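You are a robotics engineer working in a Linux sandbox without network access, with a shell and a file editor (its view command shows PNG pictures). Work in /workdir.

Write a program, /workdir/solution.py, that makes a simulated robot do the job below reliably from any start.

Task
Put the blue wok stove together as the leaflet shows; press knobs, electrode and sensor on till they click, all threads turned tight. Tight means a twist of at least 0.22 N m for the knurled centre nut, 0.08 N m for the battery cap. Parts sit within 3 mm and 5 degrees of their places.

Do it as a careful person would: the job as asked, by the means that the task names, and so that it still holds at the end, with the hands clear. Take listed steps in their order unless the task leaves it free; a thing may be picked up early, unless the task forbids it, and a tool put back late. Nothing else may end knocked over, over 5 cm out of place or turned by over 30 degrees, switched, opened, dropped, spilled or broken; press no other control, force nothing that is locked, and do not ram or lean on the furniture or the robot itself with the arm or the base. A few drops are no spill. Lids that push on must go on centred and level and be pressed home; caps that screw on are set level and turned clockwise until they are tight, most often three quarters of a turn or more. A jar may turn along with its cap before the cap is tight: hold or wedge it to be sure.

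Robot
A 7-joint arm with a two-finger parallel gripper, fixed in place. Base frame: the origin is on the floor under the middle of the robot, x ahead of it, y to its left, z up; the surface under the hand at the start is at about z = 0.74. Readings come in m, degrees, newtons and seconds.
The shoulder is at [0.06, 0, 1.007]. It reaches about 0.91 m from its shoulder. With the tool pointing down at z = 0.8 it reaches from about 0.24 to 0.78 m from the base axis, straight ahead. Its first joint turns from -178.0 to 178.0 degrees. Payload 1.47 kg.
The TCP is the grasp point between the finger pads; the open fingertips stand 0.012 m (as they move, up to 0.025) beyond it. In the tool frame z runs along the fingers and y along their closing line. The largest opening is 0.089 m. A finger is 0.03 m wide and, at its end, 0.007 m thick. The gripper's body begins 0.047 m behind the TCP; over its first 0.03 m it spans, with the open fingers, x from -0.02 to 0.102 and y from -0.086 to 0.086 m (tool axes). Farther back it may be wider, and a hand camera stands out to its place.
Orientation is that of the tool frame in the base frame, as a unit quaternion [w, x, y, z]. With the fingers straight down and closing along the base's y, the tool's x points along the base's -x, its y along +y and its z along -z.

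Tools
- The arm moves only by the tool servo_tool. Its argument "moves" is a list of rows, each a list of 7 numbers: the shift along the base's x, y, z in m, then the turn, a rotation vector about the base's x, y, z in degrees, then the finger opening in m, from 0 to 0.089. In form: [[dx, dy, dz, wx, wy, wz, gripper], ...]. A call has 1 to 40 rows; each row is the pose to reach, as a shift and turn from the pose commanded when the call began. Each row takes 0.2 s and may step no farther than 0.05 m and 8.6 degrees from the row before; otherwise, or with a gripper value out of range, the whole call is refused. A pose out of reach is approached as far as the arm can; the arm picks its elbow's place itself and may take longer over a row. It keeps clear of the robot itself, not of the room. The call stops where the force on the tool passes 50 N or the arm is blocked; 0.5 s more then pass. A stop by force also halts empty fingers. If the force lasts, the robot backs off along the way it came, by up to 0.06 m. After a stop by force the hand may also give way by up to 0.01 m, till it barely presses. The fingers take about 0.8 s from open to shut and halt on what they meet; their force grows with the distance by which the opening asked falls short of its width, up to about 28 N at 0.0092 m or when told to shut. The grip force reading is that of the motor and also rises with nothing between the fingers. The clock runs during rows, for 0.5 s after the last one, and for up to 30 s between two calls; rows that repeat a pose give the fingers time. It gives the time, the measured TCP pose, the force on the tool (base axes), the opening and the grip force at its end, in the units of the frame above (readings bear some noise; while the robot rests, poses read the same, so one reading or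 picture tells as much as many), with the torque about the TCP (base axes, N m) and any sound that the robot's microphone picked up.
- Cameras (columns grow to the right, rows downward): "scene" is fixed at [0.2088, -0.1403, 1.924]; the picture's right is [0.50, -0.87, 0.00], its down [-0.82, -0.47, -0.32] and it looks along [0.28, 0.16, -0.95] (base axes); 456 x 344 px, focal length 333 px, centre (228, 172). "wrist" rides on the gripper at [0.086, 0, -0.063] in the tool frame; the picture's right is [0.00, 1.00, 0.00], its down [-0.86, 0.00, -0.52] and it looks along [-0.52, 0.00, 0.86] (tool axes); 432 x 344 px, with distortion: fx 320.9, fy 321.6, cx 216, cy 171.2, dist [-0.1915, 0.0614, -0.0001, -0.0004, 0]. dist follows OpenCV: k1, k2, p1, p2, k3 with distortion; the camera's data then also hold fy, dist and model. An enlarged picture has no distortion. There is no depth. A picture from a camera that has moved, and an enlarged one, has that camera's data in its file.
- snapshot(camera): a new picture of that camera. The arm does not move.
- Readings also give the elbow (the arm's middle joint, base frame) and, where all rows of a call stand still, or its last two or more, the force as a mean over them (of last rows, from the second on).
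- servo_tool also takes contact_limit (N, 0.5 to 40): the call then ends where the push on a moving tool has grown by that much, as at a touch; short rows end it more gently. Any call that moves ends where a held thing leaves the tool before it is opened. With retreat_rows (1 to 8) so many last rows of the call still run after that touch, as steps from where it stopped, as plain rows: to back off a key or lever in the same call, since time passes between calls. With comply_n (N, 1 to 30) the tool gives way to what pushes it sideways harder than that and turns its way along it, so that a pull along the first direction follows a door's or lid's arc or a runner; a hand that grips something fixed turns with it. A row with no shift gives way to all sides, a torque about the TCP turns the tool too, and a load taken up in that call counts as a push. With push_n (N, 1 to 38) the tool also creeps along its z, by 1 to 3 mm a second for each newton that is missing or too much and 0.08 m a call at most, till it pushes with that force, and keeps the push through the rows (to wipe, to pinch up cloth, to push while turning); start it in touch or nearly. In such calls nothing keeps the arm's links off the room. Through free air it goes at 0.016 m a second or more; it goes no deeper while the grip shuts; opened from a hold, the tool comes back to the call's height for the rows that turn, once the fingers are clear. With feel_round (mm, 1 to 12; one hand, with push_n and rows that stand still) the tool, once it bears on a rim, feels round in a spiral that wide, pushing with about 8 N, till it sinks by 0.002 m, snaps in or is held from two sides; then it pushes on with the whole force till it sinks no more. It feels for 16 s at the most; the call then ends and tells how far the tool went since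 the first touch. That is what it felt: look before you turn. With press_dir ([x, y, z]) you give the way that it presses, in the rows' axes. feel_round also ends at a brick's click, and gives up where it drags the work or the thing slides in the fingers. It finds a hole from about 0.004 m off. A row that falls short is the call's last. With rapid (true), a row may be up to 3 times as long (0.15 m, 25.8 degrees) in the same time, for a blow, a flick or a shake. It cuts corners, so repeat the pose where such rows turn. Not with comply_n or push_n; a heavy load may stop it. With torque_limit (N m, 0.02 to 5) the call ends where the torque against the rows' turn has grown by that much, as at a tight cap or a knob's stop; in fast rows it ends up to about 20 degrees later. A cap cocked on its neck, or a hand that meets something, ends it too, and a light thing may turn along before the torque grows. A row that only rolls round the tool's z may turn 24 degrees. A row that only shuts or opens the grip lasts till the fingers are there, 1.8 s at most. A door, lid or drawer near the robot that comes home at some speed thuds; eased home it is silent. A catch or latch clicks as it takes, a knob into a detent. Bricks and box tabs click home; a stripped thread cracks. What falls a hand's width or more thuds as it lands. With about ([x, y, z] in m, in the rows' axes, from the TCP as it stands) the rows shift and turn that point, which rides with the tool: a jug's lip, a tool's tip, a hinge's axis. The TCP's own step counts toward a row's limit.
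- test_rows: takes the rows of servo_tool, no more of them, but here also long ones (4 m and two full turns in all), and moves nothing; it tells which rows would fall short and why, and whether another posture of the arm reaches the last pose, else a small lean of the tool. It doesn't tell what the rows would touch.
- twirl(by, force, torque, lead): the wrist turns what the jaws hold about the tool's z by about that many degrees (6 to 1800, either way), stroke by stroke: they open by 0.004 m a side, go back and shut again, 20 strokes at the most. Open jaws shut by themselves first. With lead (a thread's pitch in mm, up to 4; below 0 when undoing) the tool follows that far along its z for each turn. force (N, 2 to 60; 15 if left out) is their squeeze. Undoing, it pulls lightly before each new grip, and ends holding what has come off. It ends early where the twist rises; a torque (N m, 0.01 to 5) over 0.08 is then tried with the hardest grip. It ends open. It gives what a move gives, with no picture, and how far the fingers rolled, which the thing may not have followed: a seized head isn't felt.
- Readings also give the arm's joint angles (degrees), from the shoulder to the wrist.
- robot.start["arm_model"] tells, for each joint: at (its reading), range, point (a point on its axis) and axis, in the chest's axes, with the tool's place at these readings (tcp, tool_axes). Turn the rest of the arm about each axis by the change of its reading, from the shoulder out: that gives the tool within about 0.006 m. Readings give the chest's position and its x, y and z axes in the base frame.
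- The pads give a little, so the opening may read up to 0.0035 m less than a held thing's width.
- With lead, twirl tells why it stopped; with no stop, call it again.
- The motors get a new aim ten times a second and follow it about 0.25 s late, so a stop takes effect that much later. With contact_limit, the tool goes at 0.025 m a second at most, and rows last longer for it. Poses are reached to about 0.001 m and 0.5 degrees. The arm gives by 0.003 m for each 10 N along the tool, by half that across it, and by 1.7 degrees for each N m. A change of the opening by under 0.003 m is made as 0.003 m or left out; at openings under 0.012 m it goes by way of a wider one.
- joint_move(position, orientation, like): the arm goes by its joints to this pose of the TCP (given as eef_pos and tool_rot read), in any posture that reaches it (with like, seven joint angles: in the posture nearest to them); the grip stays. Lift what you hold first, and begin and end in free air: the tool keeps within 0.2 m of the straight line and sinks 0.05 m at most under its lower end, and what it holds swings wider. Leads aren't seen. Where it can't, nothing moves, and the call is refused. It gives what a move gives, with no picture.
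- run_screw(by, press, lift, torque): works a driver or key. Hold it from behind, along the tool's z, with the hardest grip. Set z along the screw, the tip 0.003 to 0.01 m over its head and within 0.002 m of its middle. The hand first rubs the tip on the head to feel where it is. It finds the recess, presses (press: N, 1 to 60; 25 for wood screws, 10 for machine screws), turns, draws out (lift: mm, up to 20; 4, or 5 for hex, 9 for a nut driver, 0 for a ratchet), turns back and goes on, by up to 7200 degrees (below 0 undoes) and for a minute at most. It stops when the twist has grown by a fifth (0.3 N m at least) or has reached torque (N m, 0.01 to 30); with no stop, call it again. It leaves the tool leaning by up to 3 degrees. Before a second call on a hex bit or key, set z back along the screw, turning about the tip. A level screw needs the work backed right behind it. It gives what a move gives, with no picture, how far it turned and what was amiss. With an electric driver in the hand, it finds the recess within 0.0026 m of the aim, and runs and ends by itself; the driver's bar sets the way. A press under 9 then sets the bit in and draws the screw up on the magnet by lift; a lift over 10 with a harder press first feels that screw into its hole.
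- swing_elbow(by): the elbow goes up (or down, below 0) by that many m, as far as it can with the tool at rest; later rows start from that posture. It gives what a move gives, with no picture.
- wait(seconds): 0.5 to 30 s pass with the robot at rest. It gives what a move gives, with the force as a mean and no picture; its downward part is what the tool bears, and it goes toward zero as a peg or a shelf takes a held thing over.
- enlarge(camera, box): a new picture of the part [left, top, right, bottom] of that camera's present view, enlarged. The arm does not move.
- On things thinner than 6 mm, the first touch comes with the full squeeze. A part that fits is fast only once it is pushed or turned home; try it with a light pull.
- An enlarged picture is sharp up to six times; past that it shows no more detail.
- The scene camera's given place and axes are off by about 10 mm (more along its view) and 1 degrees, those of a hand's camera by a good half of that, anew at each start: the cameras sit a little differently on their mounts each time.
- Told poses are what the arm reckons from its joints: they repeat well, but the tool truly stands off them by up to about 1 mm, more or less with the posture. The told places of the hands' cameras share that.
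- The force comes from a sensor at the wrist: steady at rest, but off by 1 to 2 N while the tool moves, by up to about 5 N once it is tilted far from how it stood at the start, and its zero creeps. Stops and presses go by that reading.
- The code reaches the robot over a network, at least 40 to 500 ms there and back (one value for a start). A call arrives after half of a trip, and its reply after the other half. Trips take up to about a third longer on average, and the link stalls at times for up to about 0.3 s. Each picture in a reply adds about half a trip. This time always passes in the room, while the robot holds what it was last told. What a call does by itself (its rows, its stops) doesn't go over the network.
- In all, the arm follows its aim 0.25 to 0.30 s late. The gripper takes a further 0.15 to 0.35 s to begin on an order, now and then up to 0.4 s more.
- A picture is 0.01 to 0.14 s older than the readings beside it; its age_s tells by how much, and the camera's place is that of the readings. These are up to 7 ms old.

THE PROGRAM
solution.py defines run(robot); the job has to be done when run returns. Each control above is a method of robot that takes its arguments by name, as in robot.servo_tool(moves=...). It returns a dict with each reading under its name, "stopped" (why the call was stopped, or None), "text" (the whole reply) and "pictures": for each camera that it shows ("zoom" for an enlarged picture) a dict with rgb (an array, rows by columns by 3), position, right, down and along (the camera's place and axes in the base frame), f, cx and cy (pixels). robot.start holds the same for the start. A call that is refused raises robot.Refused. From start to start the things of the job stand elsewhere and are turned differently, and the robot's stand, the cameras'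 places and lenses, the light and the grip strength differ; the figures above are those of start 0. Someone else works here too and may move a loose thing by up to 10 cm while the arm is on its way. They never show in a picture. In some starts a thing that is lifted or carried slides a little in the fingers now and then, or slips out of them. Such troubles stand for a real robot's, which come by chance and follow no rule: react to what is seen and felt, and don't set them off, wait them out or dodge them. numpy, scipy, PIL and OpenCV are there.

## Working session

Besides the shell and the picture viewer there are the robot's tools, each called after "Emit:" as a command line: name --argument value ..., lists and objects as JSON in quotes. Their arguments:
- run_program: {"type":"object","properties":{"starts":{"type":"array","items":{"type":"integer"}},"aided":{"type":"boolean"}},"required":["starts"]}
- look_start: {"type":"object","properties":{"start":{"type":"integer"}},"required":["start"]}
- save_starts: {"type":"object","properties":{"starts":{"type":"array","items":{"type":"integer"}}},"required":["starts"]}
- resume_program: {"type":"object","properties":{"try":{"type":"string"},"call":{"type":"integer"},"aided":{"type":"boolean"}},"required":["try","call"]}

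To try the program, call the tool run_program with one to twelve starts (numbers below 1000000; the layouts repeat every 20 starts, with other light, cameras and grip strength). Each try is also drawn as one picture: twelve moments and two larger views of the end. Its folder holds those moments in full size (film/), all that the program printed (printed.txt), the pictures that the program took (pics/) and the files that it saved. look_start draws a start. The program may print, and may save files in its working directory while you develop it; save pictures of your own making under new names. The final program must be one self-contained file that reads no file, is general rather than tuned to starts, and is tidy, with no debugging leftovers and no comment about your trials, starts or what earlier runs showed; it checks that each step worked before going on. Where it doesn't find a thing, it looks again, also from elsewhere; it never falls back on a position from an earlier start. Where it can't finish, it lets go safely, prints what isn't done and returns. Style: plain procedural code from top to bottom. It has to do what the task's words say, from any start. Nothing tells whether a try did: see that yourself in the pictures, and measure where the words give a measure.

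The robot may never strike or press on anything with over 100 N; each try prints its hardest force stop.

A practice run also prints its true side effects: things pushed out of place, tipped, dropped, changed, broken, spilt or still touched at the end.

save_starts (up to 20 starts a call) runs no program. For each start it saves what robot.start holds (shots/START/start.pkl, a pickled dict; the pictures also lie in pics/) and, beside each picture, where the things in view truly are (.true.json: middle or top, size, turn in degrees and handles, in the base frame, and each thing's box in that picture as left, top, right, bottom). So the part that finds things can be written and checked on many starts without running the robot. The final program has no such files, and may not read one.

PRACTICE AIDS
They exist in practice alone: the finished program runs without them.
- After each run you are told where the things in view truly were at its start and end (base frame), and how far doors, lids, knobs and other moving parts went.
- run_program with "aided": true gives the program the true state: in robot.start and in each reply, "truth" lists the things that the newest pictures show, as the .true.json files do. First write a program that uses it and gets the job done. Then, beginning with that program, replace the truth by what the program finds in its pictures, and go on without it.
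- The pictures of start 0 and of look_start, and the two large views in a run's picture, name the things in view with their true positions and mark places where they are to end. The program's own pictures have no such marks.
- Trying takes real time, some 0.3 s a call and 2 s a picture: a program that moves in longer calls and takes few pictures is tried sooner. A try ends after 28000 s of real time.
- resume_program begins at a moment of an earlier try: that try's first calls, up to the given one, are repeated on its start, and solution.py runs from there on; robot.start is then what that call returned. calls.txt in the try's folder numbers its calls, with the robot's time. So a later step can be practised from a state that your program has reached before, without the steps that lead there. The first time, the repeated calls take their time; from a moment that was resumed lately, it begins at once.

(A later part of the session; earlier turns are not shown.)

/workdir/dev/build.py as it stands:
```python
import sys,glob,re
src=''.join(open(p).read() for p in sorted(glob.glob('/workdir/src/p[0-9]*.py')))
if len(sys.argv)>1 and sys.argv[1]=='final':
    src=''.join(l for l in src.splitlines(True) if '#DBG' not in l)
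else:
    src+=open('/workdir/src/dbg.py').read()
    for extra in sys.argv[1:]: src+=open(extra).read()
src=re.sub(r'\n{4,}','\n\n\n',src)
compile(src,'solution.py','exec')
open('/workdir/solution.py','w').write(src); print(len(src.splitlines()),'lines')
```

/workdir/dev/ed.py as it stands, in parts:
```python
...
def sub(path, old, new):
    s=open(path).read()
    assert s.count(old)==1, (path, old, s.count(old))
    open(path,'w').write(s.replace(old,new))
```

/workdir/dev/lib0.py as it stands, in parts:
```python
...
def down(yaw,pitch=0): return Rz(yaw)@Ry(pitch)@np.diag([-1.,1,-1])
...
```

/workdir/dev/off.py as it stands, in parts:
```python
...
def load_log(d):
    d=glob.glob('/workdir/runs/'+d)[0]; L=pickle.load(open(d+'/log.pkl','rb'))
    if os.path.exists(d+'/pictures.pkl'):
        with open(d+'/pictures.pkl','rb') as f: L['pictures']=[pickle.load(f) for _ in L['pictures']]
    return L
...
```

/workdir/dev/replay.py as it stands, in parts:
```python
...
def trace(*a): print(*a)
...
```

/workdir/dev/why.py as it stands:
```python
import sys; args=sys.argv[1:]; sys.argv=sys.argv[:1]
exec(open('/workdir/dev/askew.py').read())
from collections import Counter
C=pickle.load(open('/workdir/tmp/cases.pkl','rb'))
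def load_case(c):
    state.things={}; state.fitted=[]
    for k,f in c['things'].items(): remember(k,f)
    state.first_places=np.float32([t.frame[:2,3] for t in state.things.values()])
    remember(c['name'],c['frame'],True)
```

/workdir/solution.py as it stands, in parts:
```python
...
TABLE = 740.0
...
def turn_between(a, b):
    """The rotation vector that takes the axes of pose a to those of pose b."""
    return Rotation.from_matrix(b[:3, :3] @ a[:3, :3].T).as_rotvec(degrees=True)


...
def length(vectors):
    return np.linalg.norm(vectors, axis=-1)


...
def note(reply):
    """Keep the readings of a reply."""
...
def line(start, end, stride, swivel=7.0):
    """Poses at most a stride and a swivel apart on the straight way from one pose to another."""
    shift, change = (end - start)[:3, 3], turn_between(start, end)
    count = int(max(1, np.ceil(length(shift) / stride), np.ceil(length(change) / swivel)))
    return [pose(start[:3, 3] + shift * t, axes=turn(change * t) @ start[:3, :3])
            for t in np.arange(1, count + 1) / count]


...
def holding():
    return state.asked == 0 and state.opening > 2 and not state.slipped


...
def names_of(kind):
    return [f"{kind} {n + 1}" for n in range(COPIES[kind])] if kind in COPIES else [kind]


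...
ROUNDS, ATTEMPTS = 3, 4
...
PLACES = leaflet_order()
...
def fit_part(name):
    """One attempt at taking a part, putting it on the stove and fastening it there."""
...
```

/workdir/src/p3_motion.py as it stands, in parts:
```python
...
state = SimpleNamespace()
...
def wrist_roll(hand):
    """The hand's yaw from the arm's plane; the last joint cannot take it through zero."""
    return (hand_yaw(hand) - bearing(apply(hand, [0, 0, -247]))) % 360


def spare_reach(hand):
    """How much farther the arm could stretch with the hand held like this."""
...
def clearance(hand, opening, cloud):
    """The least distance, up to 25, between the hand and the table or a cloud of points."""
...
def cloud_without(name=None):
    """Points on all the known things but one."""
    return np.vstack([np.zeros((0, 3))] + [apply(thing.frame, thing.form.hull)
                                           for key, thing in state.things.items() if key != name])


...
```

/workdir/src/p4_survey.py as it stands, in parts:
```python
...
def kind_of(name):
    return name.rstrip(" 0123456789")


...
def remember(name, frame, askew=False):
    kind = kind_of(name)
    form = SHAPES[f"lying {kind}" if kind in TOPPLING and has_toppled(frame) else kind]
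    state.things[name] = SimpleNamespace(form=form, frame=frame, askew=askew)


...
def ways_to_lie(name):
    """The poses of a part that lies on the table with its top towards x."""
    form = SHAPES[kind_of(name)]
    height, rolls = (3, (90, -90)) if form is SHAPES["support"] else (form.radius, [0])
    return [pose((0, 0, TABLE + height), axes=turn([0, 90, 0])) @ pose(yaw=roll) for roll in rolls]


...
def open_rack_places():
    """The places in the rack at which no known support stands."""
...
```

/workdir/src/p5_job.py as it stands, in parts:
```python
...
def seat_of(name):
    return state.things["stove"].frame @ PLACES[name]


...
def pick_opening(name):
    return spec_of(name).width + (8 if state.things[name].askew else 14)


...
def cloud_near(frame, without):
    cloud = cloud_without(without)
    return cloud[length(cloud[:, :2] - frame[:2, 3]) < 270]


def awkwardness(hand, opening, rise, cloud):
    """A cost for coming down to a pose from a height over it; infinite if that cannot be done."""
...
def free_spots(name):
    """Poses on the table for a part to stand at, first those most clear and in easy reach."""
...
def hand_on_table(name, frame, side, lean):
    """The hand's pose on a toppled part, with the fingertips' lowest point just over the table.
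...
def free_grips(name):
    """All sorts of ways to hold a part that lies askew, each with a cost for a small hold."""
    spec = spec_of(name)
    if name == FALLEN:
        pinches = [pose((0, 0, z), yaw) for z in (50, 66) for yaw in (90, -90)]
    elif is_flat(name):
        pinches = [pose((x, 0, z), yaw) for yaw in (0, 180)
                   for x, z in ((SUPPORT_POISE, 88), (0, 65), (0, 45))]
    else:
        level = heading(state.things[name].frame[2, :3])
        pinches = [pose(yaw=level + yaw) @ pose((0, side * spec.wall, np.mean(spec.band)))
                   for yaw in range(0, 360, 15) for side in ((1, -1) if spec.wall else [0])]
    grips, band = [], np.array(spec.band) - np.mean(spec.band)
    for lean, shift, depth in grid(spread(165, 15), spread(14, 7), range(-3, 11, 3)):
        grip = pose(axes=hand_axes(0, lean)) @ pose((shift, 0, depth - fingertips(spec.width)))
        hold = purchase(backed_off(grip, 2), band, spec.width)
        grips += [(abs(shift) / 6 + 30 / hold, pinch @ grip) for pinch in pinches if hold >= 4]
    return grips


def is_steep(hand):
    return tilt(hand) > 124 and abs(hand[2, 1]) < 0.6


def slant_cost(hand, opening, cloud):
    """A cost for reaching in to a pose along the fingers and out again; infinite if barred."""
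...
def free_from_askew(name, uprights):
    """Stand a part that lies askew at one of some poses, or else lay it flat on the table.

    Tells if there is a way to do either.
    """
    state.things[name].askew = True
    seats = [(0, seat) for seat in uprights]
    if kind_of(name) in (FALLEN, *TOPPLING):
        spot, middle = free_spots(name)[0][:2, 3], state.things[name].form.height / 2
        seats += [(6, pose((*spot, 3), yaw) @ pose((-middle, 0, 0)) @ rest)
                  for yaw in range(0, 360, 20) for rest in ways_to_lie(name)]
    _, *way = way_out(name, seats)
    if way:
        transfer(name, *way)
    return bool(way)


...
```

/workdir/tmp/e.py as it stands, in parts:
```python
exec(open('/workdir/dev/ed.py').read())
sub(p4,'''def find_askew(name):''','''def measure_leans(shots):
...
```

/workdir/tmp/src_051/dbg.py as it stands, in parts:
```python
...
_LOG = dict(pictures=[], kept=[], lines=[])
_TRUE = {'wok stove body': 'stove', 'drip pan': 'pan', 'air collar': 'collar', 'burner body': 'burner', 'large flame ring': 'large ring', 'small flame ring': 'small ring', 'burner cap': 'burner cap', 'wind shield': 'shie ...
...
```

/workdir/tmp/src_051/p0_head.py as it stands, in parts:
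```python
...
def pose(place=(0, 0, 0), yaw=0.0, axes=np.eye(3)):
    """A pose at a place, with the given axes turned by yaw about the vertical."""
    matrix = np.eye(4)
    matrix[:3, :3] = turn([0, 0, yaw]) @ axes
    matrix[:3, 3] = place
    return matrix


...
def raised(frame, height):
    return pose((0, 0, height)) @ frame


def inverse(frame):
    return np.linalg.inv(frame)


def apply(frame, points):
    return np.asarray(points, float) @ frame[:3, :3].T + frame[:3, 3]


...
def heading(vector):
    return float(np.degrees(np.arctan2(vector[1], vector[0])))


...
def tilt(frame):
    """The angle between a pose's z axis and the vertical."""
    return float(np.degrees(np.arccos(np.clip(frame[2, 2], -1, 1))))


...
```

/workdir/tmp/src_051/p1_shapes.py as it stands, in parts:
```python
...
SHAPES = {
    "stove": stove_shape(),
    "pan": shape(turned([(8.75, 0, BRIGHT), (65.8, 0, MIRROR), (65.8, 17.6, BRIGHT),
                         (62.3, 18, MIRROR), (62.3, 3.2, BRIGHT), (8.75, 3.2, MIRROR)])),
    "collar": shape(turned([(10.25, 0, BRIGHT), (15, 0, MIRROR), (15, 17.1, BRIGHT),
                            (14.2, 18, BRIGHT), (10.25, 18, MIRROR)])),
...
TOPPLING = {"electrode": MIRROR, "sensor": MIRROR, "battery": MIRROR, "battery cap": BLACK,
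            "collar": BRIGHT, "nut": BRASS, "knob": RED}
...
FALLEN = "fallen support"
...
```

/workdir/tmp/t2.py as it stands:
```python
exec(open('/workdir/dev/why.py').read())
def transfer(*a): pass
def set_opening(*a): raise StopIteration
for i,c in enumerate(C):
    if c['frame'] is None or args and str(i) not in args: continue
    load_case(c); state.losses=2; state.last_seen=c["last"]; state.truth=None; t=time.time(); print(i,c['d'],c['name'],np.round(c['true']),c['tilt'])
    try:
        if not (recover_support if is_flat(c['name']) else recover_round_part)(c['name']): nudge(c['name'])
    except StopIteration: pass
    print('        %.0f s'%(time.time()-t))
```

```bash
cd /workdir && cat dev/dtrace.sh; grep -n "DROP\|RESULT\|STAND UP\|WAY OUT\|toppled\|SEARCH\|LOST" runs/051_start8/trace.txt | cut -c1-220 | head -70
```

```text
# dtrace.sh RUN START 'name regex' : the recovery traces of a drop campaign
awk -v pat="$3" '/^DROP/{p=($0 ~ pat)} p{print} /^RESULT/{p=0}' runs/$1_start$2/trace.txt | grep -v "^  found\|travel at\|toppled?\|^  plan\|^SEARCH" | sed -E 's/([0-9]\.[0-9])[0-9]+/\1/g; s/np.float64//g; s/array//g; s/  +/ /g; s/.tilt., //g; s/[][()]//g' | awk '/lowered/{n++; if(n>3) next} !/lowered/{n=0} {print}' | cut -c1-${4:-130}
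38:  LOST support 1 [ 211.36 -559.73  837.72] [(array([ 208., -501.,    3.]), 'tilt', 90), (array([ 178., -574.,   63.]), 'tilt', 0), (array([ 156., -602.,   63.]), 'tilt', 0), (array([ 134., -631.,   63.]), 'tilt', 0)]
39:DROP support 1 11/2
42:  toppled? support 1 [ 239.61 -490.1 ] 109 0.39 0.5
43:  toppled? support 1 [ 181.31 -487.93] 17 0.25 0.5
44:  toppled? support 1 [-169.1  -638.32] 58 0.2 0.5
45:  toppled? support 1 [  -3.39 -341.37] -135 0.13 0.5
46:  toppled? support 1 [ 207.95 -501.31] 110 0.74 0.5
47:  toppled? support 1 [  91.31 -298.48] -135 0.08 0.74
48:  toppled? support 1 [-136.79 -602.46] -45 0.14 0.74
49:  toppled? support 1 [-173.75 -485.68] -53 0.17 0.74
50:  STAND UP (0, array([ 530.93, -304.15]), 51, 12.5) -179
66:RESULT support 1 True [0] TRUE [-0.11  0.99 -0.32] tilt 0 z [40, 143]
73:  LOST electrode [  49.92 -421.6   838.3 ] [(array([  50., -448.,   26.]), 'tilt', 90)]
74:DROP electrode 15/2
76:  toppled? electrode [ 236.61 -131.6 ] 43 0.22 0.35
77:  toppled? electrode [ 144.46 -222.63] -135 0.19 0.35
78:  toppled? electrode [ 177.06 -189.98] -135 0.2 0.35
80:  toppled? electrode [ 164.93 -199.74] 51 0.27 0.35
81:  toppled? electrode [ 151.78 -212.48] 50 0.21 0.35
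82:  toppled? electrode [-354.    -63.93] -142 0.0 0.35
84:  toppled? electrode [ 477.54 -592.25] -131 0.4 0.35
85:  toppled? electrode [290.14 -78.69] 45 0.34 0.35
94:SEARCH electrode | pics 74 102 | last [49.92474283478146, -421.59561375762166, 838.2991146582895] | true ([50.0, -448.0, 766.0], 90) | found (90, 1.2)
95:  WAY OUT electrode 8 24.8 (0, 33, 58)
109:RESULT electrode True [0] TRUE [-0.56  1.24 -0.8 ] tilt 0 z [53, 109]
118:  LOST support 2 [ 191.23 -567.62  883.7 ] [(array([ 514., -303.,   91.]), 'tilt', 0), (array([ 186., -512.,   14.]), 'tilt', 104), (array([ 156., -602.,   63.]), 'tilt', 0), (array([ 134., -631.,   63.]), 'tilt', 0)
119:DROP support 2 57/5
121:  toppled? support 2 [ -13.03 -350.9 ] -135 0.13 0.5
122:  toppled? support 2 [ 216.72 -525.86] 49 0.3 0.5
123:  toppled? support 2 [  43.74 -272.11] -38 0.32 0.5
124:  toppled? support 2 [-147.54 -591.59] 135 0.15 0.5
125:  toppled? support 2 [ 183.93 -512.71] 50 0.69 0.5
126:  toppled? support 2 [  82.12 -307.38] -135 0.09 0.69
127:  toppled? support 2 [ -47.05 -364.31] -56 0.12 0.69
128:  toppled? support 2 [-145.95 -640.34] 135 0.12 0.69
129:  STAND UP None 130
130:  WAY OUT fallen support 3 16.0 (90, 16, 16)
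133:  LOST fallen support [ 163.8  -562.83  743.  ] []
142:SEARCH support 2 | pics 121 149 | last [163.80088472381817, -562.834459219578, 742.9999999999999] | true ([185.0, -510.0, 754.0], 104) | found (104, 1.1)
143:  WAY OUT support 2 0 inf False
144:  WAY OUT fallen support 11 13.2 (90, 18, 32)
151:  STAND UP (90, array([ 726.83, -254.78]), 15, 7.3) -11
159:  STAND UP (90, array([ 726.83, -254.78]), 15, 2.9) -161
167:  STAND UP (90, array([ 726.83, -254.78]), 15, 2.9) -161
175:  STAND UP (90, array([ 726.83, -254.78]), 15, 2.9) -161
183:RESULT support 2 False [False, 90, 90, 90, 90, 90] TRUE [ 0.  0. 27.] tilt 90 z [27, 33]
190:  LOST sensor [ 122.25 -449.03  828.2 ] [(array([ 137., -518.,    6.]), 'tilt', 90)]
191:DROP sensor 46/20
193:  toppled? sensor [ 137.44 -517.93] 29 0.59 0.35
194:  toppled? sensor [ 116.4  -525.77] 29 0.09 0.59
195:  STAND UP None 114
196:  WAY OUT sensor 0 inf False
197:  LOST sensor [ 113.01 -531.61  746.5 ] [(array([ 137., -518.,    6.]), 'tilt', 90)]
206:SEARCH sensor | pics 176 204 | last [113.00743530921365, -531.6051152480898, 746.5] | true ([137.0, -518.0, 746.0], 90) | found (91, 0.6)
207:  WAY OUT sensor 0 inf False
208:  LOST sensor [ 112.88 -531.33  746.17] [(array([ 137., -518.,    6.]), 'tilt', 90)]
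210:  toppled? sensor [ 137.54 -517.8 ] 29 0.56 0.35
211:  toppled? sensor [ 115.48 -524.56] 27 0.09 0.56
212:  STAND UP None 114
213:  WAY OUT sensor 0 inf False
214:  LOST sensor [ 113.11 -531.48  746.5 ] [(array([ 137., -518.,    6.]), 'tilt', 90)]
223:SEARCH sensor | pics 210 238 | last [113.10604567869417, -531.4800984893701, 746.5] | true ([137.0, -518.0, 746.0], 90) | found (93, 0.5)
224:  WAY OUT sensor 0 inf False
225:  LOST sensor [ 113.12 -531.98  747.  ] [(array([ 137., -518.,    6.]), 'tilt', 90)]
227:  toppled? sensor [ 137.44 -517.8 ] 29 0.56 0.35
228:  toppled? sensor [ 115.15 -524.68] 27 0.09 0.56
229:  toppled? sensor [  45.69 -670.36] 66 0.02 0.56
230:  STAND UP None 113
231:  WAY OUT sensor 0 inf False
232:  LOST sensor [ 112.98 -531.42  746.5 ] [(array([ 137., -518.,    6.]), 'tilt', 90)]
```

```bash
cd /workdir && cat src/p1_shapes.py
```

```text
# ---------------------------------------------------------------------------------------------
# Shapes: every thing is made of turned and extruded solids
# ---------------------------------------------------------------------------------------------

WOOD, BLUE, BRASS, BRIGHT, GREY, BLACK, RED, ORANGE, GREEN, PINE, LIT_GREEN = range(11)
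MIRROR = -1
CELLS_PER_MM = 4
FLAT = np.array([[1.0, 0, 0], [0, 0, -1], [0, 1, 0]])


def section_map(outline):
    """A bitmap of what lies well inside an outline, and the place of its first cell."""
    corner = outline.min(0) - 1
    cells = (outline - corner) * CELLS_PER_MM
    bitmap = np.zeros(np.ceil(cells.max(0)[::-1]).astype(int) + 5, np.uint8)
    cv2.fillPoly(bitmap, [np.round(cells).astype(np.int32)], 1)
    return cv2.erode(bitmap, np.ones((5, 5), np.uint8)) > 0, corner


def sides_of(outline):
    """Start, end and outward normal of each side of an anticlockwise outline, and whether the
    side begins at a sharp corner."""
    ends = np.roll(outline, -1, 0)
    along = (ends - outline) / length(ends - outline)[:, None]
    sharp = (along * np.roll(along, 1, 0)).sum(1) < np.cos(np.radians(28))
    return zip(outline, ends, along[:, ::-1] * [1, -1], sharp)


def points_between(a, b, spacing):
    count = max(1, round(float(length(b - a)) / spacing))
    return a + (b - a) * ((np.arange(count) + 0.5) / count)[:, None]


def circle(radius, height, count):
    """Points on a level circle round the z axis, and the outward direction at each."""
    out = np.array([towards(angle) for angle in (np.arange(count) + 0.5) * 360 / count])
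    return out * radius + [0, 0, height], out


def turned(section, x=0.0, y=0.0):
    """A solid of revolution. Its section lists radius, height and the paint of the next side."""
    outline = np.array([corner[:2] for corner in section], float)
    edges, skin, walls = [], [], []
    for (a, b, normal, sharp), (_, _, paint) in zip(sides_of(outline), section):
        if max(a[0], b[0]) == 0:
            continue
        if sharp and a[0] > 1:
            points, out = circle(a[0], a[1], max(12, round(8 * a[0] ** 0.5)))
            edges += [[*p, -o[1], o[0], 0] for p, o in zip(points, out)]
        if normal[0] > 0.05:
            walls += [[*p, *normal] for p in points_between(a, b, 2.5)]
        for radius, height in points_between(a, b, 6):
            points, out = circle(radius, height, max(8, round(radius * 0.8)))
            skin += [[*p, *(o[:2] * normal[0]), normal[1], paint] for p, o in zip(points, out)]
    return solid(pose((x, y, 0)), outline, None, edges, skin, walls)


def extruded(outline, thickness, paint, frame=np.eye(4), crisp=True):
    """A plate whose outline lies in the x-z plane of a frame; soft edges are not modelled."""
    outline = np.array(outline, float)
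    half = thickness / 2
    edges, skin = [], []
    for a, b, normal, sharp in sides_of(outline):
        across = points_between(np.array([-half]), np.array([half]), 5)[:, 0]
        edges += [[u, y, v, -normal[1], 0, normal[0]]
                  for u, v in points_between(a, b, 3) for y in (-half, half)]
        edges += [[a[0], y, a[1], 0, 1, 0] for y in across if sharp]
        skin += [[u, y, v, normal[0], 0, normal[1], paint]
                 for u, v in points_between(a, b, 6) for y in across]
    spacing = 5 if np.ptp(outline, axis=0).max() < 120 else 10
    for u, v in grid(*[np.arange(low + spacing / 2, high, spacing)
                       for low, high in zip(outline.min(0), outline.max(0))]):
        if cv2.pointPolygonTest(outline.astype(np.float32), (u, v), True) > 1.5:
            skin += [[u, side * half, v, 0, side, 0, paint] for side in (-1, 1)]
    return solid(frame, outline, half, edges if crisp else [], skin, [])


def solid(frame, outline, half, edges, skin, walls):
    bitmap, corner = section_map(outline)
    edges, skin = np.reshape(edges, (-1, 6)), np.reshape(skin, (-1, 7))
    for rows in (edges, skin):
        rows[:, :3], rows[:, 3:6] = apply(frame, rows[:, :3]), rows[:, 3:6] @ frame[:3, :3].T
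    middle = (skin[:, :3].min(0) + skin[:, :3].max(0)) / 2
    return SimpleNamespace(frame=frame, bitmap=bitmap, corner=corner, half=half, edges=edges,
                           skin=skin, walls=np.reshape(walls, (-1, 4)), middle=middle,
                           radius=length(skin[:, :3] - middle).max() + 4)


def slab(x, y, z, paint, frame=np.eye(4), crisp=True, rounding=0.0):
    """A level block that spans the given ranges, with its upright corners rounded."""
    outline = [(cx + rounding * towards(angle)[0], cy + rounding * towards(angle)[1])
               for quarter, (cx, cy) in enumerate([
                   (x[1] - rounding, -y[0] - rounding), (x[0] + rounding, -y[0] - rounding),
                   (x[0] + rounding, -y[1] + rounding), (x[1] - rounding, -y[1] + rounding)])
               for angle in 90 * quarter + np.linspace(0, 90, 5 if rounding else 1)]
    return extruded(outline, z[1] - z[0], paint, frame @ pose((0, 0, np.mean(z)), axes=FLAT), crisp)


def shape(*solids):
    """A thing made of solids, without the edges and skin that lie inside one of them."""
    edges = np.vstack([s.edges for s in solids])
    skin = np.vstack([s.skin for s in solids])
    covered = np.zeros(len(skin), bool)
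    for s in solids:
        covered |= inside(s, skin[:, :3] + skin[:, 3:6])
    skin = skin[~covered]
    hull = np.vstack([skin[:, :3], edges[:, :3]])
    return SimpleNamespace(solids=solids, edges=edges, skin=skin, hull=hull,
                           middle=(hull.min(0) + hull.max(0)) / 2, height=hull[:, 2].max(),
                           radius=length(hull[:, :2]).max())


def inside(body, points):
    """Which of the points, given in the frame of its thing, lie inside a solid."""
    x, y, z = np.moveaxis(apply(inverse(body.frame), points), -1, 0)
    u = np.hypot(x, y) if body.half is None else x
    rows, columns = body.bitmap.shape
    hit = body.bitmap[
        np.clip(np.round((z - body.corner[1]) * CELLS_PER_MM), 0, rows - 1).astype(int),
        np.clip(np.round((u - body.corner[0]) * CELLS_PER_MM), 0, columns - 1).astype(int)]
    return hit if body.half is None else hit & (np.abs(y) < body.half - 0.4)


def on_its_side(form, wall_paint):
    """A round thing as it looks when toppled: its rims are faint, and shiny walls catch light."""
    edges, skin = form.edges[length(form.edges[:, :2]) > 5][::2], form.skin.copy()
    skin[skin[:, 6] == MIRROR, 6] = wall_paint
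    return SimpleNamespace(**{**vars(form), "edges": edges, "skin": skin})


def probe_shape(paint):
    return shape(turned([(0, 0, MIRROR), (3, 0, MIRROR), (3, 11, paint), (6.5, 11, paint),
                         (6.5, 42, paint), (4, 46, MIRROR), (1.5, 46, MIRROR), (1.5, 56, MIRROR),
                         (0, 56, MIRROR)]))


def ring_shape(inner, outer, height, chamfer):
    return shape(turned([(inner, 0, BRASS), (outer, 0, MIRROR), (outer, height - chamfer, BRASS),
                         (outer - chamfer, height, BRASS), (inner, height, MIRROR)]))


SOCKETS = {"electrode": (0, 78), "sensor": (0, -78)}
VALVES = [(-155, 85), (-155, 29), (-155, -27)]
TUBE = (-155, -86)
SLOTS = [pose(114 * towards(angle), angle) for angle in (45, -45, 135, -135)]


def stove_shape():
    """The stove's origin is on the table under its stud; x points to its back."""
    solids = [
        slab((-187, 120), (-120, 120), (0, 40), BLUE, crisp=False, rounding=22),
        turned([(0, 39, BLACK), (92.7, 39, BLACK), (92.7, 45.5, BLACK), (0, 45.5, BLACK)]),
        turned([(0, 44, MIRROR), (8, 44, MIRROR), (8, 90, MIRROR), (6, 93, MIRROR),
                (6, 101, MIRROR), (5, 103.4, BRASS), (0, 103.4, BRASS)]),
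        turned([(8.75, 39, BLACK), (10.85, 39, BLACK), (10.85, 72, BLACK), (8.75, 72, BLACK)],
               *TUBE)]
    for (x, y), paint in zip(SOCKETS.values(), (BRIGHT, ORANGE)):
        solids.append(turned([(4.1, 44, paint), (9, 44, paint), (9, 63.5, paint),
                              (4.1, 63.5, MIRROR)], x, y))
    for x, y in VALVES:
        solids.append(turned([(0, 39, MIRROR), (9, 39, MIRROR), (9, 46, BRASS), (3, 46, MIRROR),
                              (3, 58, MIRROR), (2, 60, BRASS), (0, 60, BRASS)], x, y))
    for slot in SLOTS:
        block = slab((-14.7, 14.7), (-7.7, 7.7), (39, 66), BLUE, slot)
        mouth = slab((-12.1, 12.1), (-5.05, 5.05), (65, 66), BLUE, slot).edges
        block.edges = np.vstack([block.edges, mouth[mouth[:, 2] > 65.9]])
        block.skin[block.skin[:, 5] > 0.5, 6] = MIRROR
        solids.append(block)
    return shape(*solids)


def leaflet_shape():
    """A folded card; its origin is the middle of its front foot and x points to its back."""
    outline = [(-212, 0), (212, 0), (212, 315), (-212, 315)]
    front = extruded(outline, 1, BRIGHT, step([0, 0, 0, 0, 30, 0]) @ pose(yaw=90))
    front.skin[front.skin[:, 2] > 70, 6] = MIRROR
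    back = extruded(outline, 1, MIRROR, step([315, 0, 0, 0, -30, 0]) @ pose(yaw=90), crisp=False)
    return shape(front, back)


RACK_PLACES = [pose((0, y, 12)) for y in (-54, -18, 18, 54)]
HOLDER_PLACES = [pose((x, 0, 8)) for x in (-50, 0, 50)]

SHAPES = {
    "stove": stove_shape(),
    "pan": shape(turned([(8.75, 0, BRIGHT), (65.8, 0, MIRROR), (65.8, 17.6, BRIGHT),
                         (62.3, 18, MIRROR), (62.3, 3.2, BRIGHT), (8.75, 3.2, MIRROR)])),
    "collar": shape(turned([(10.25, 0, BRIGHT), (15, 0, MIRROR), (15, 17.1, BRIGHT),
                            (14.2, 18, BRIGHT), (10.25, 18, MIRROR)])),
    "burner": shape(turned([(8.5, 0, GREY), (60.75, 0, GREY), (60.75, 11, GREY), (45.5, 11, GREY),
                            (45.5, 15, GREY), (17.75, 15, GREY), (17.75, 27.7, GREY),
                            (8.5, 28, MIRROR)])),
    "nut": shape(turned([(0, 0, BRASS), (16.8, 0, MIRROR), (16.8, 13, BRASS), (16.25, 14, BRASS),
                         (11, 14, MIRROR), (11, 19.5, BRASS), (9.5, 21, BRASS), (0, 21, BRASS)])),
    "small ring": ring_shape(19, 28, 20, 0.8),
    "large ring": ring_shape(47, 61, 26, 0.8),
    "burner cap": shape(turned([(0, 0, BLACK), (21, 0, BLACK), (21, 13, BLACK), (12, 15, BLACK),
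                                (0, 16, BLACK)])),
    "electrode": probe_shape(BRIGHT),
    "sensor": probe_shape(ORANGE),
    "shield": shape(turned([(93.5, 0, BLUE), (97.6, 0, BLUE), (97.6, 59.7, BLUE),
                            (93.5, 60, BLUE)])),
    "support": shape(extruded([(-10, 0), (10, 0), (10, 77.5), (27, 95.5), (27, 101), (24, 102.7),
                               (10, 100), (-10, 98), (-57.5, 88.5), (-60.5, 86), (-60.5, 82.7),
                               (-57.5, 80.7), (-10, 78.5)], 6, BLACK)),
    "battery": shape(turned([(0, 0, BRIGHT), (7, 0, GREEN), (7, 34, MIRROR), (7, 49, BRIGHT),
                             (0, 50, BRIGHT)])),
    "battery cap": shape(turned([(0, 0, BLACK), (14.8, 0, BLACK), (14.8, 31, BLACK),
                                 (11, 34, BLACK), (0, 34, BLACK)])),
    "knob": shape(turned([(0, 0, RED), (16.7, 0, RED), (16.7, 18.5, RED), (16, 19.7, RED),
                          (8, 21.5, RED), (0, 22, RED)])),
    "leaflet": leaflet_shape(),
    "holder": shape(slab((-71, 71), (-21.5, 21.5), (0, 19), PINE, rounding=5)),
    "rack": shape(slab((-71, 27), (-67, 67), (0, 12), PINE),
                  *[slab((-14.7, 14.7), (-7.7, 7.7), (-1, 22), PINE, place, crisp=False)
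                    for place in RACK_PLACES]),
}


# The round parts that can come to rest on their sides, and the paint that their walls then show.
TOPPLING = {"electrode": MIRROR, "sensor": MIRROR, "battery": MIRROR, "battery cap": BLACK,
            "collar": BRIGHT, "nut": BRASS, "knob": RED}
SHAPES.update({f"lying {kind}": on_its_side(SHAPES[kind], paint)
               for kind, paint in TOPPLING.items()})

# A support that has fallen flat is held by its leg, and so counts as a kind of its own.
FALLEN = "fallen support"
SHAPES[FALLEN] = SHAPES["lying support"] = SHAPES["support"]
```

```bash
cd /workdir && cat dev/replay.py | head -50; sed -n 144,183p runs/051_start8/trace.txt | cut -c1-160
```

```text
"""replays saved pictures of a final-build run"""
exec(open('/workdir/dev/off.py').read())
import json
from PIL import Image
def load_job_dbg():
    src=''.join(l for p in ('p4_survey.py','p5_job.py') for l in open('/workdir/src/'+p) if '#DBG' not in l or ('trace(' in l and 'truth_gap' not in l and 'peek' not in l and 'state.reply' not in l) or 'info = ' in l or 'scores' in l)
    exec(compile(src,'job','exec'),globals())
def trace(*a): print(*a)
peek=lambda n: ""
def keep(*a): pass
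load_job_dbg()
def pic(d,n,opening=88.8):
    f=glob.glob(f'/workdir/runs/{d}/pics/{n:03d}_zoom.png')[0]
    p=json.load(open(f[:-3]+'json')); p['rgb']=np.array(Image.open(f).convert('RGB')); p['opening']=opening; return p
def numbers(d): return sorted(int(os.path.basename(f).split('_')[0]) for f in glob.glob(f'/workdir/runs/{d}/pics/*_zoom.png'))
def shot_of(d,n,opening=88.8):
    p=pic(d,n,opening); s=ready(p); s.rgb=p['rgb']; return s
def begin(d):
    cache=f'/workdir/tmp/replay_{d}.pkl'
    state.things,state.fitted,state.last_seen,state.calibration={}, [], None, np.eye(4)
    if os.path.exists(cache):
        state.calibration,state.wood,T=pickle.load(open(cache,'rb'))
        for k,f in T.items(): remember(k,f)
        return
    N=numbers(d)[:32]
    state.wood=wood_tint([pic(d,n) for n in N[:16]])
    views=[[shot_of(d,n) for n in N[i:i+4]] for i in range(0,32,4)]
    remember('stove',calibrate(views,find_stove(views[:4])))
    find_things(sum(views[:4],[]))
    pickle.dump((state.calibration,state.wood,{k:t.frame for k,t in state.things.items()}),open(cache,'wb'))
  WAY OUT fallen support 11 13.2 (90, 18, 32)
   travel at 268 6
  down [ 0.   -0.48 -0.15 -0.12 -0.18 -0.14] [ 0.  -0.4  0.8]
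  shut 19.9 [-0.1 -0.4  0.7]
  held [-0.11  0.05] free [ 0.37 -0.01  0.02 -0.02 -0.66 -0.02] 0.77
   travel at 178 21
  slide [ 1.2  -0.07 -0.96 -0.05  0.54 -0.32] 0.83 0.83 
  STAND UP (90, array([ 726.83, -254.78]), 15, 7.3) -11
   travel at 126 9
  hover [-0.4  0.  -0. ] 0.63 
  down [-0.38 -0.    0.29 -0.   -0.01  0.25] [-0.4 -0.1  0.2]
  shut 20.4 [-0.5  0.   0.6]
  held [0.56 0.  ] free [ 0.22  0.   -0.36 -0.11 -0.42  0.57] 0.42
   travel at 215 17
  slide [ 0.28  0.06 -1.67  0.89  0.77  0.12] 0.33 0.35 
  STAND UP (90, array([ 726.83, -254.78]), 15, 2.9) -161
   travel at 133 29
  hover [-0.41  0.   -0.  ] 0.74 
  down [ 0.51  0.17 -0.74 -0.06  0.06  0.06] [-0.3 -0.2  0.1]
  shut 19.9 [-0.6 -0.5  0.8]
  held [0.34 0.  ] free [-1.08  0.34 -0.27  0.16  0.96 -0.48] 0.69
   travel at 65 1
  slide [ 0.04 -0.02  0.05  0.   -0.15  0.01] 0.74 0.74 
  STAND UP (90, array([ 726.83, -254.78]), 15, 2.9) -161
   travel at 120 1
  hover [ 0.13  0.   -0.  ] 0.78 
  down [-0.27 -0.19 -0.55  0.21 -0.06  0.12] [-0.9 -0.2  0.4]
  shut 19.9 [-0.5 -0.4  0.4]
  held [0.27 0.  ] free [-0.86  0.29 -0.19  0.14  0.88 -0.41] 0.69
   travel at 65 1
  slide [ 0.19 -0.06  0.22 -0.07 -0.52  0.02] 0.75 0.76 
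  STAND UP (90, array([ 726.83, -254.78]), 15, 2.9) -161
   travel at 120 1
  hover [-0.2  0.  -0. ] 0.74 
  down [-0.05 -0.21 -0.22  0.12  0.17  0.06] [-0.6 -0.4  0.2]
  shut 19.9 [-0.7 -0.6  0.5]
  held [0.92 0.  ] free [-0.76  0.3  -0.29  0.15  0.83 -0.43] 0.7
   travel at 65 1
  slide [-0.08  0.03  0.03  0.01 -0.13  0.03] 0.73 0.73 
RESULT support 2 False [False, 90, 90, 90, 90, 90] TRUE [ 0.  0. 27.] tilt 90 z [27, 33]
```

```bash
cd /workdir && cat > tmp/t3.py <<'E'
exec(open('/workdir/dev/why.py').read())
P=load_log('051_start8')['pictures']
for i,p in enumerate(P):
    f=p['things'].get(FALLEN)
    if f is not None and abs(f[0,3]-726.8)<3: last=p; k=i
print(k)
state.things={}; state.fitted=[]
for n,f in last['things'].items(): remember(n,f)
state.first_places=np.float32([t.frame[:2,3] for t in state.things.values()])
for n,t in state.things.items(): print(n,np.round(t.frame[:3,3]),round(tilt(t.frame)))
name=FALLEN; frame=state.things[name].frame; cloud=cloud_without(name)
seat=seat_of('support 2')
in_rack=[state.things["rack"].frame @ place @ pose(yaw=yaw) for place in open_rack_places() for yaw in (0,180)]
for lean in (45,51,57):
    pick=hand_on_table(name,frame,0,lean)
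    print(lean,'pick',awkwardness(pick,34,45,cloud),round(spare_reach(pick)),round(wrist_roll(pick)))
    for s in in_rack+[raised(seat,14)]:
        put=s@inverse(frame)@pick
        print('    ',np.round(s[:3,3]),round(awkwardness(put,34,45,cloud),1),'reach',round(spare_reach(put)),round(spare_reach(raised(put,45))),'roll',round(wrist_roll(put)),'clear',round(clearance(put,34,cloud),1),round(clearance(put,26,cloud),1),round(180-tilt(put)))
E
python3 tmp/t3.py
```

```text
167
stove [ 417. -304.  740.] 0
leaflet [ 576. -495.  740.] 0
rack [ 180. -599.  740.] 0
support 3 [ 169. -613.  752.] 0
support 4 [ 146. -642.  752.] 0
holder [  45. -479.  740.] 0
sensor [  45. -479.  748.] 0
shield [ 770. -128.  740.] 0
pan [507. -81. 740.] 0
burner [ 306. -490.  740.] 0
large ring [617. 125. 740.] 0
small ring [ 573. -221.  740.] 0
knob 1 [ 215. -349.  740.] 0
knob 2 [ 137. -423.  740.] 0
knob 3 [ 165. -306.  740.] 0
nut [  21. -671.  740.] 0
collar [489.  51. 740.] 0
battery [ 139. -352.  740.] 0
burner cap [ 323. -714.  740.] 0
battery cap [  -2. -599.  740.] 0
support 1 [ 531. -305.  780.] 1
electrode [ 473. -249.  794.] 0
fallen support [ 727. -255.  771.] 91
45 pick inf 208 209
     [ 191. -585.  752.] inf reach -14 -17 roll 140 clear 0.0 0.0 46
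     [ 191. -585.  752.] 5.1 reach 214 215 roll 293 clear 8.5 5.4 46
     [ 213. -557.  752.] inf reach 14 11 roll 138 clear 0.0 0.0 46
     [ 213. -557.  752.] 2.2 reach 228 229 roll 289 clear 22.1 21.6 46
     [ 417. -418.  794.] 2.2 reach 266 262 roll 67 clear 25.0 25.0 46
51 pick inf 215 210
     [ 191. -585.  752.] inf reach 3 -1 roll 139 clear 0.0 0.0 40
     [ 191. -585.  752.] 5.1 reach 207 206 roll 295 clear 8.4 5.4 40
     [ 213. -557.  752.] inf reach 31 26 roll 137 clear 0.0 0.0 40
     [ 213. -557.  752.] 2.2 reach 222 220 roll 292 clear 24.8 24.1 40
     [ 417. -418.  794.] 2.2 reach 257 250 roll 65 clear 25.0 25.0 40
57 pick inf 220 212
     [ 191. -585.  752.] inf reach 21 16 roll 138 clear 0.0 0.0 34
     [ 191. -585.  752.] 5.2 reach 198 194 roll 297 clear 8.4 5.4 34
     [ 213. -557.  752.] inf reach 48 42 roll 136 clear 0.0 0.0 34
     [ 213. -557.  752.] 2.2 reach 214 210 roll 294 clear 25.0 25.0 34
     [ 417. -418.  794.] 2.2 reach 246 237 roll 62 clear 25.0 25.0 34
```

```bash
cd /workdir && sed -i 's/seats += \[(6, pose((\*spot, 3), yaw)/seats += [(6, pose((*spot, 8), yaw)/' src/p5_job.py && timeout 550 python3 tmp/t2.py 3 8 11 14 29 31 2>&1 | grep -v LOST | cut -c1-200; grep -h "left the tool" runs/0[34]*_start1[0-9][0-9]/calls.txt | head -3; head -c 600 runs/047_start192/calls.txt; sed -n 392,400p runs/047_start192/calls.txt | cut -c1-200
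```

```text
3 050_start9 electrode [ 550. -231.  758.] 128
  WAY OUT electrode 143 25.1 ([493.0, -270.0, 754.0], 90, 15, 40, [-2.0, -1.0, 47.0])
        2 s
8 051_start10 sensor [501.  55. 821.] 171
  WAY OUT sensor 2863 21.0 ([496.0, 486.0, 754.0], 90, 39, 45, [0.0, -0.0, 32.0])
        9 s
11 051_start11 electrode [ 168. -408.  753.] 114
  WAY OUT electrode 161 inf False
  NUDGE electrode 224 [[50.0, -41.0, 31.0, 34.0, -39.0]]
        3 s
14 051_start12 sensor [ 341. -330.  754.] 117
  WAY OUT sensor 156 14.7 ([531.0, 363.0, 754.0], 90, 27, 9, [3.0, -0.0, 32.0])
        2 s
29 051_start8 support 2 [ 185. -510.  754.] 104
  WAY OUT support 2 0 inf False
  WAY OUT fallen support 12 17.1 ([201.0, -369.0, 751.0], 90, 16, 30, [-0.0, -1.0, 74.0])
        1 s
31 051_start9 support 1 [ 713. -272.  796.] 106
  WAY OUT support 1 12 inf False
  WAY OUT fallen support 0 inf False
  NUDGE support 1 11 [[64.0, -88.0, -19.0, 27.0, 9.0]]
        2 s
1 1.1 s servo_tool
2 1.3 s snapshot
3 5.2 s joint_move
4 5.4 s enlarge
5 5.8 s enlarge
6 6.1 s enlarge
7 6.5 s enlarge
8 9.0 s joint_move
9 9.2 s enlarge
10 9.5 s enlarge
11 9.9 s enlarge
12 10.2 s enlarge
13 12.7 s joint_move
14 12.9 s enlarge
15 13.3 s enlarge
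16 13.6 s enlarge
17 14.0 s enlarge
18 16.5 s joint_move
19 16.7 s enlarge
20 17.0 s enlarge
21 17.4 s enlarge
22 17.7 s enlarge
23 28.9 s joint_move
24 29.1 s enlarge
25 29.5 s enlarge
26 29.8 s enlarge
27 30.2 s enlarge
28 33.0 s joint_move
29 33.3 s enlarge
30 33.6 s enlarge
31 33.9 s enlarge
32 34.3 s enlarge
33 37.1 s joint_move
3392 792.4 s servo_tool
393 795.0 s servo_tool
394 796.5 s servo_tool
395 798.9 s servo_tool
396 800.7 s servo_tool
397 802.5 s servo_tool
398 804.7 s joint_move
399 804.9 s enlarge
400 805.2 s enlarge
```

```bash
cd /workdir && cat > tmp/t4.py <<'E'
exec(open('/workdir/dev/why.py').read())
c=C[11]; load_case(c); name=c['name']; thing=state.things[name]; opening=pick_opening(name)
print(np.round(thing.frame,2), heading(thing.frame[2,:3]))
near, own = cloud_near(thing.frame, name), apply(thing.frame, thing.form.hull)
picks=[]
for cost, grip in free_grips(name):
    hand = thing.frame @ grip
    if is_steep(hand) and clearance(hand, opening, own) > 0.7 and slant_cost(hand, opening, near)<np.inf: picks.append(grip)
spot, middle = free_spots(name)[0][:2, 3], 28
print(spot)
seat=pose((*spot, 8), 0) @ pose((-middle, 0, 0)) @ ways_to_lie(name)[0]
print(Counter((round(180-tilt(seat@g)), round(abs((seat@g)[2,1]),1)) for g in picks))
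print(Counter((round(180-tilt(thing.frame@g)), round(abs((thing.frame@g)[2,1]),1)) for g in picks))
E
python3 tmp/t4.py
```

```text
[[  -0.27   -0.53    0.8   144.27]
 [  -0.88   -0.19   -0.43 -395.13]
 [   0.38   -0.82   -0.42  764.21]
 [   0.      0.      0.      1.  ]] -65.15608212901033
[ 300. -450.]
Counter({(111, np.float64(0.9)): 30, (114, np.float64(0.9)): 26, (99, np.float64(1.0)): 16, (124, np.float64(0.8)): 16, (107, np.float64(0.9)): 14, (100, np.float64(1.0)): 10, (97, np.float64(1.0)): 8, (128, np.float64(0.8)): 8, (115, np.float64(0.9)): 8, (95, np.float64(1.0)): 6, (86, np.float64(1.0)): 6, (135, np.float64(0.6)): 4, (87, np.float64(1.0)): 2, (102, np.float64(0.9)): 2, (117, np.float64(0.8)): 2, (130, np.float64(0.8)): 2, (93, np.float64(1.0)): 1})
Counter({(14, np.float64(0.2)): 32, (5, np.float64(0.0)): 26, (10, np.float64(0.0)): 16, (20, np.float64(0.0)): 14, (24, np.float64(0.2)): 10, (40, np.float64(0.0)): 10, (27, np.float64(0.5)): 8, (17, np.float64(0.2)): 8, (25, np.float64(0.0)): 8, (42, np.float64(0.2)): 8, (37, np.float64(0.2)): 6, (29, np.float64(0.2)): 4, (55, np.float64(0.0)): 4, (41, np.float64(0.5)): 2, (35, np.float64(0.0)): 2, (32, np.float64(0.5)): 2, (51, np.float64(0.2)): 1})
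```

```bash
cd /workdir && python3 - <<'E'
exec(open('/workdir/dev/ed.py').read())
sub(p5, '''        level = heading(state.things[name].frame[2, :3])
        pinches = [pose(yaw=level + yaw) @ pose((0, side * spec.wall, np.mean(spec.band)))
''','''        pinches = [pose(yaw=yaw) @ pose((0, side * spec.wall, np.mean(spec.band)))
''')
sub(p5, '''    state.things[name].askew = True
    seats = [(0, seat) for seat in uprights]
    if kind_of(name) in (FALLEN, *TOPPLING):
        spot, middle = free_spots(name)[0][:2, 3], state.things[name].form.height / 2
''','''    thing, seats = state.things[name], [(0, seat) for seat in uprights]
    thing.askew = True
    if thing.form is not SHAPES["support"]:
        thing.frame = thing.frame @ pose(yaw=heading(-thing.frame[2, :3]))
    if kind_of(name) in (FALLEN, *TOPPLING):
        spot, middle = free_spots(name)[0][:2, 3], thing.form.height / 2
''')
sub(p5, '''    """Stand a part that lies askew at one of some poses, or else lay it flat on the table.

    Tells if there is a way to do either.
''','''    """Stand a part that lies askew at one of some poses, or else lay it flat on the table.

    Tells if there is a way to do either. The x axis of a round part is taken to point down.
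''')
E
timeout 550 python3 tmp/t2.py 0 3 8 11 14 18 28 2>&1 | grep -v LOST | cut -c1-200; grep -n "lying\|FALLEN" src/p2_vision.py src/p3_motion.py | head
```

```text
0 050_start10 sensor [ 507. -183.  766.] 90
  WAY OUT sensor 265 12.0 ([476.0, -205.0, 754.0], 90, 2, 0, [3.0, -0.0, 32.0])
        5 s
3 050_start9 electrode [ 550. -231.  758.] 128
  WAY OUT electrode 143 15.1 ([486.0, -288.0, 754.0], 90, 38, 0, [3.0, -0.0, 32.0])
        3 s
8 051_start10 sensor [501.  55. 821.] 171
  WAY OUT sensor 2863 18.4 ([489.0, 492.0, 754.0], 90, 37, 45, [-0.0, -0.0, 32.0])
        9 s
11 051_start11 electrode [ 168. -408.  753.] 114
  WAY OUT electrode 161 11.4 ([286.0, -426.0, 754.0], 90, 25, 0, [3.0, 0.0, 32.0])
        2 s
14 051_start12 sensor [ 341. -330.  754.] 117
  WAY OUT sensor 156 12.8 ([531.0, 363.0, 754.0], 90, 27, 0, [3.0, -0.0, 32.0])
        2 s
18 051_start14 electrode [430.  20. 747.] 90
  WAY OUT electrode 16 19.8 ([511.0, -111.0, 754.0], 90, 0, 0, [6.0, -0.0, 46.0])
        2 s
28 051_start8 electrode [  50. -448.  766.] 90
  WAY OUT electrode 32 12.4 ([205.0, -392.0, 754.0], 90, 0, 0, [3.0, 0.0, 32.0])
        4 s
```

```bash
cd /workdir && cat > tmp/x_inject.py <<'E'

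rng = np.random.default_rng()
state.inject, state.injected = None, {}
CHANCE = {'support': .7, 'electrode': .8, 'sensor': .8, 'shield': 0, 'pan': .05, 'large ring': .05, 'burner': .05}
def true_near(name, place):
    c = [t for t in state.seen_truth if _TRUE.get(t['name']) == kind_of(name)]
    others = [apply(t.frame, t.form.middle) for k, t in state.things.items() if k != name and kind_of(k) == kind_of(name)]
    c = [t for t in c if all(length(np.array(t['centre']) * 1000 - o) > 7 for o in others)]
    return min(c, key=lambda t: length(np.array(t['centre']) * 1000 - place), default=None)
_tp = take_picture
def take_picture(box):
    p = _tp(box); state.seen_truth = getattr(state, 'seen_truth', [])[-400:] + (state.truth or []); return p
_fa = find_askew
def find_askew(name):
    state.seen_truth = []; n0 = len(_LOG['pictures']); last = state.last_seen
    ok = _fa(name)
    if last is None: return ok
    t = true_near(name, last); th = state.things.get(name)
    trace('SEARCH', name, '| pics', n0, len(_LOG['pictures']), '| last', last.tolist(), '| true', t and ((np.array(t['centre']) * 1000).tolist(), t['tilt']), '| found', th and (round(tilt(th.frame)), t and round(float(length(apply(th.frame, th.form.middle) - np.array(t['centre']) * 1000)), 1)))
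    return ok
_grasp = grasp
def grasp(name, hand):
    state.inject = None
    ok = _grasp(name, hand)
    if ok and name in PLACES and name not in state.injected:
        state.injected[name] = None
        if rng.random() < CHANCE.get(kind_of(name), .15):
            state.inject = int(rng.integers(3, 14) if rng.random() < .55 else rng.integers(14, 36)); state.inject_name = name; state.inject_at = state.inject
    return ok
_lower = lower
def lower(*a):
    state.inject = None
    return _lower(*a)
_follow = follow
def follow(path, **options):
    if state.inject is None or not holding(): return _follow(path, **options)
    full = [hand for a, b in zip([state.hand] + path, path) for hand in line(a, b, 49, 8.4)]
    if state.inject >= len(full):
        state.inject -= len(full); return _follow(path, **options)
    at, state.inject = state.inject, None
    if at > 5: _follow(full[:at - 4]); full = full[at - 4:]; at = 4
    full = (full + full[-1:] * 3)[:at + 4]
    wide = min(88, state.opening + 6)
    rows = [[*((aim - state.hand)[:3, 3] / 1000), *turn_between(state.hand, aim), 0.0 if i < at else wide / 1000] for i, aim in enumerate(full)]
    note(state.robot.servo_tool(moves=np.array(rows).tolist()))
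    reply = _follow([state.hand])
    state.injected[state.inject_name] = state.inject_at
    trace('DROP', state.inject_name, state.inject_at, 'hand', np.round(state.hand[:3, 3] - [0, 0, TABLE]), round(state.opening, 1))
    return dict(reply, stopped='left the tool')
_find_again = find_again
def find_again(name):
    if state.not_found >= 2: return False
    ok = _find_again(name); state.not_found = 0 if ok else state.not_found + 1
    return ok
def assemble():
    for kind in dict.fromkeys(map(kind_of, PLACES)):
        for name in names_of(kind) * 2:
            state.losses = state.not_found = 0
            if name in state.fitted: continue
            trace('==', name, state.reply['clock']); t0 = state.reply['clock']
            ok = any(fit_part(name) for _ in range(ATTEMPTS + 1))
            if ok: state.fitted.append(name)
            if state.injected.get(name) is not None or not ok: trace('RESULT', name, ok, round(state.reply['clock'] - t0), 's')
SURVEYS = (SURVEYS[0], ((), 0), SURVEYS[1])
E
python3 dev/build.py tmp/x_inject.py && python3 -c "import ast;ast.parse(open('solution.py').read())"
```

```text
2519 lines
```

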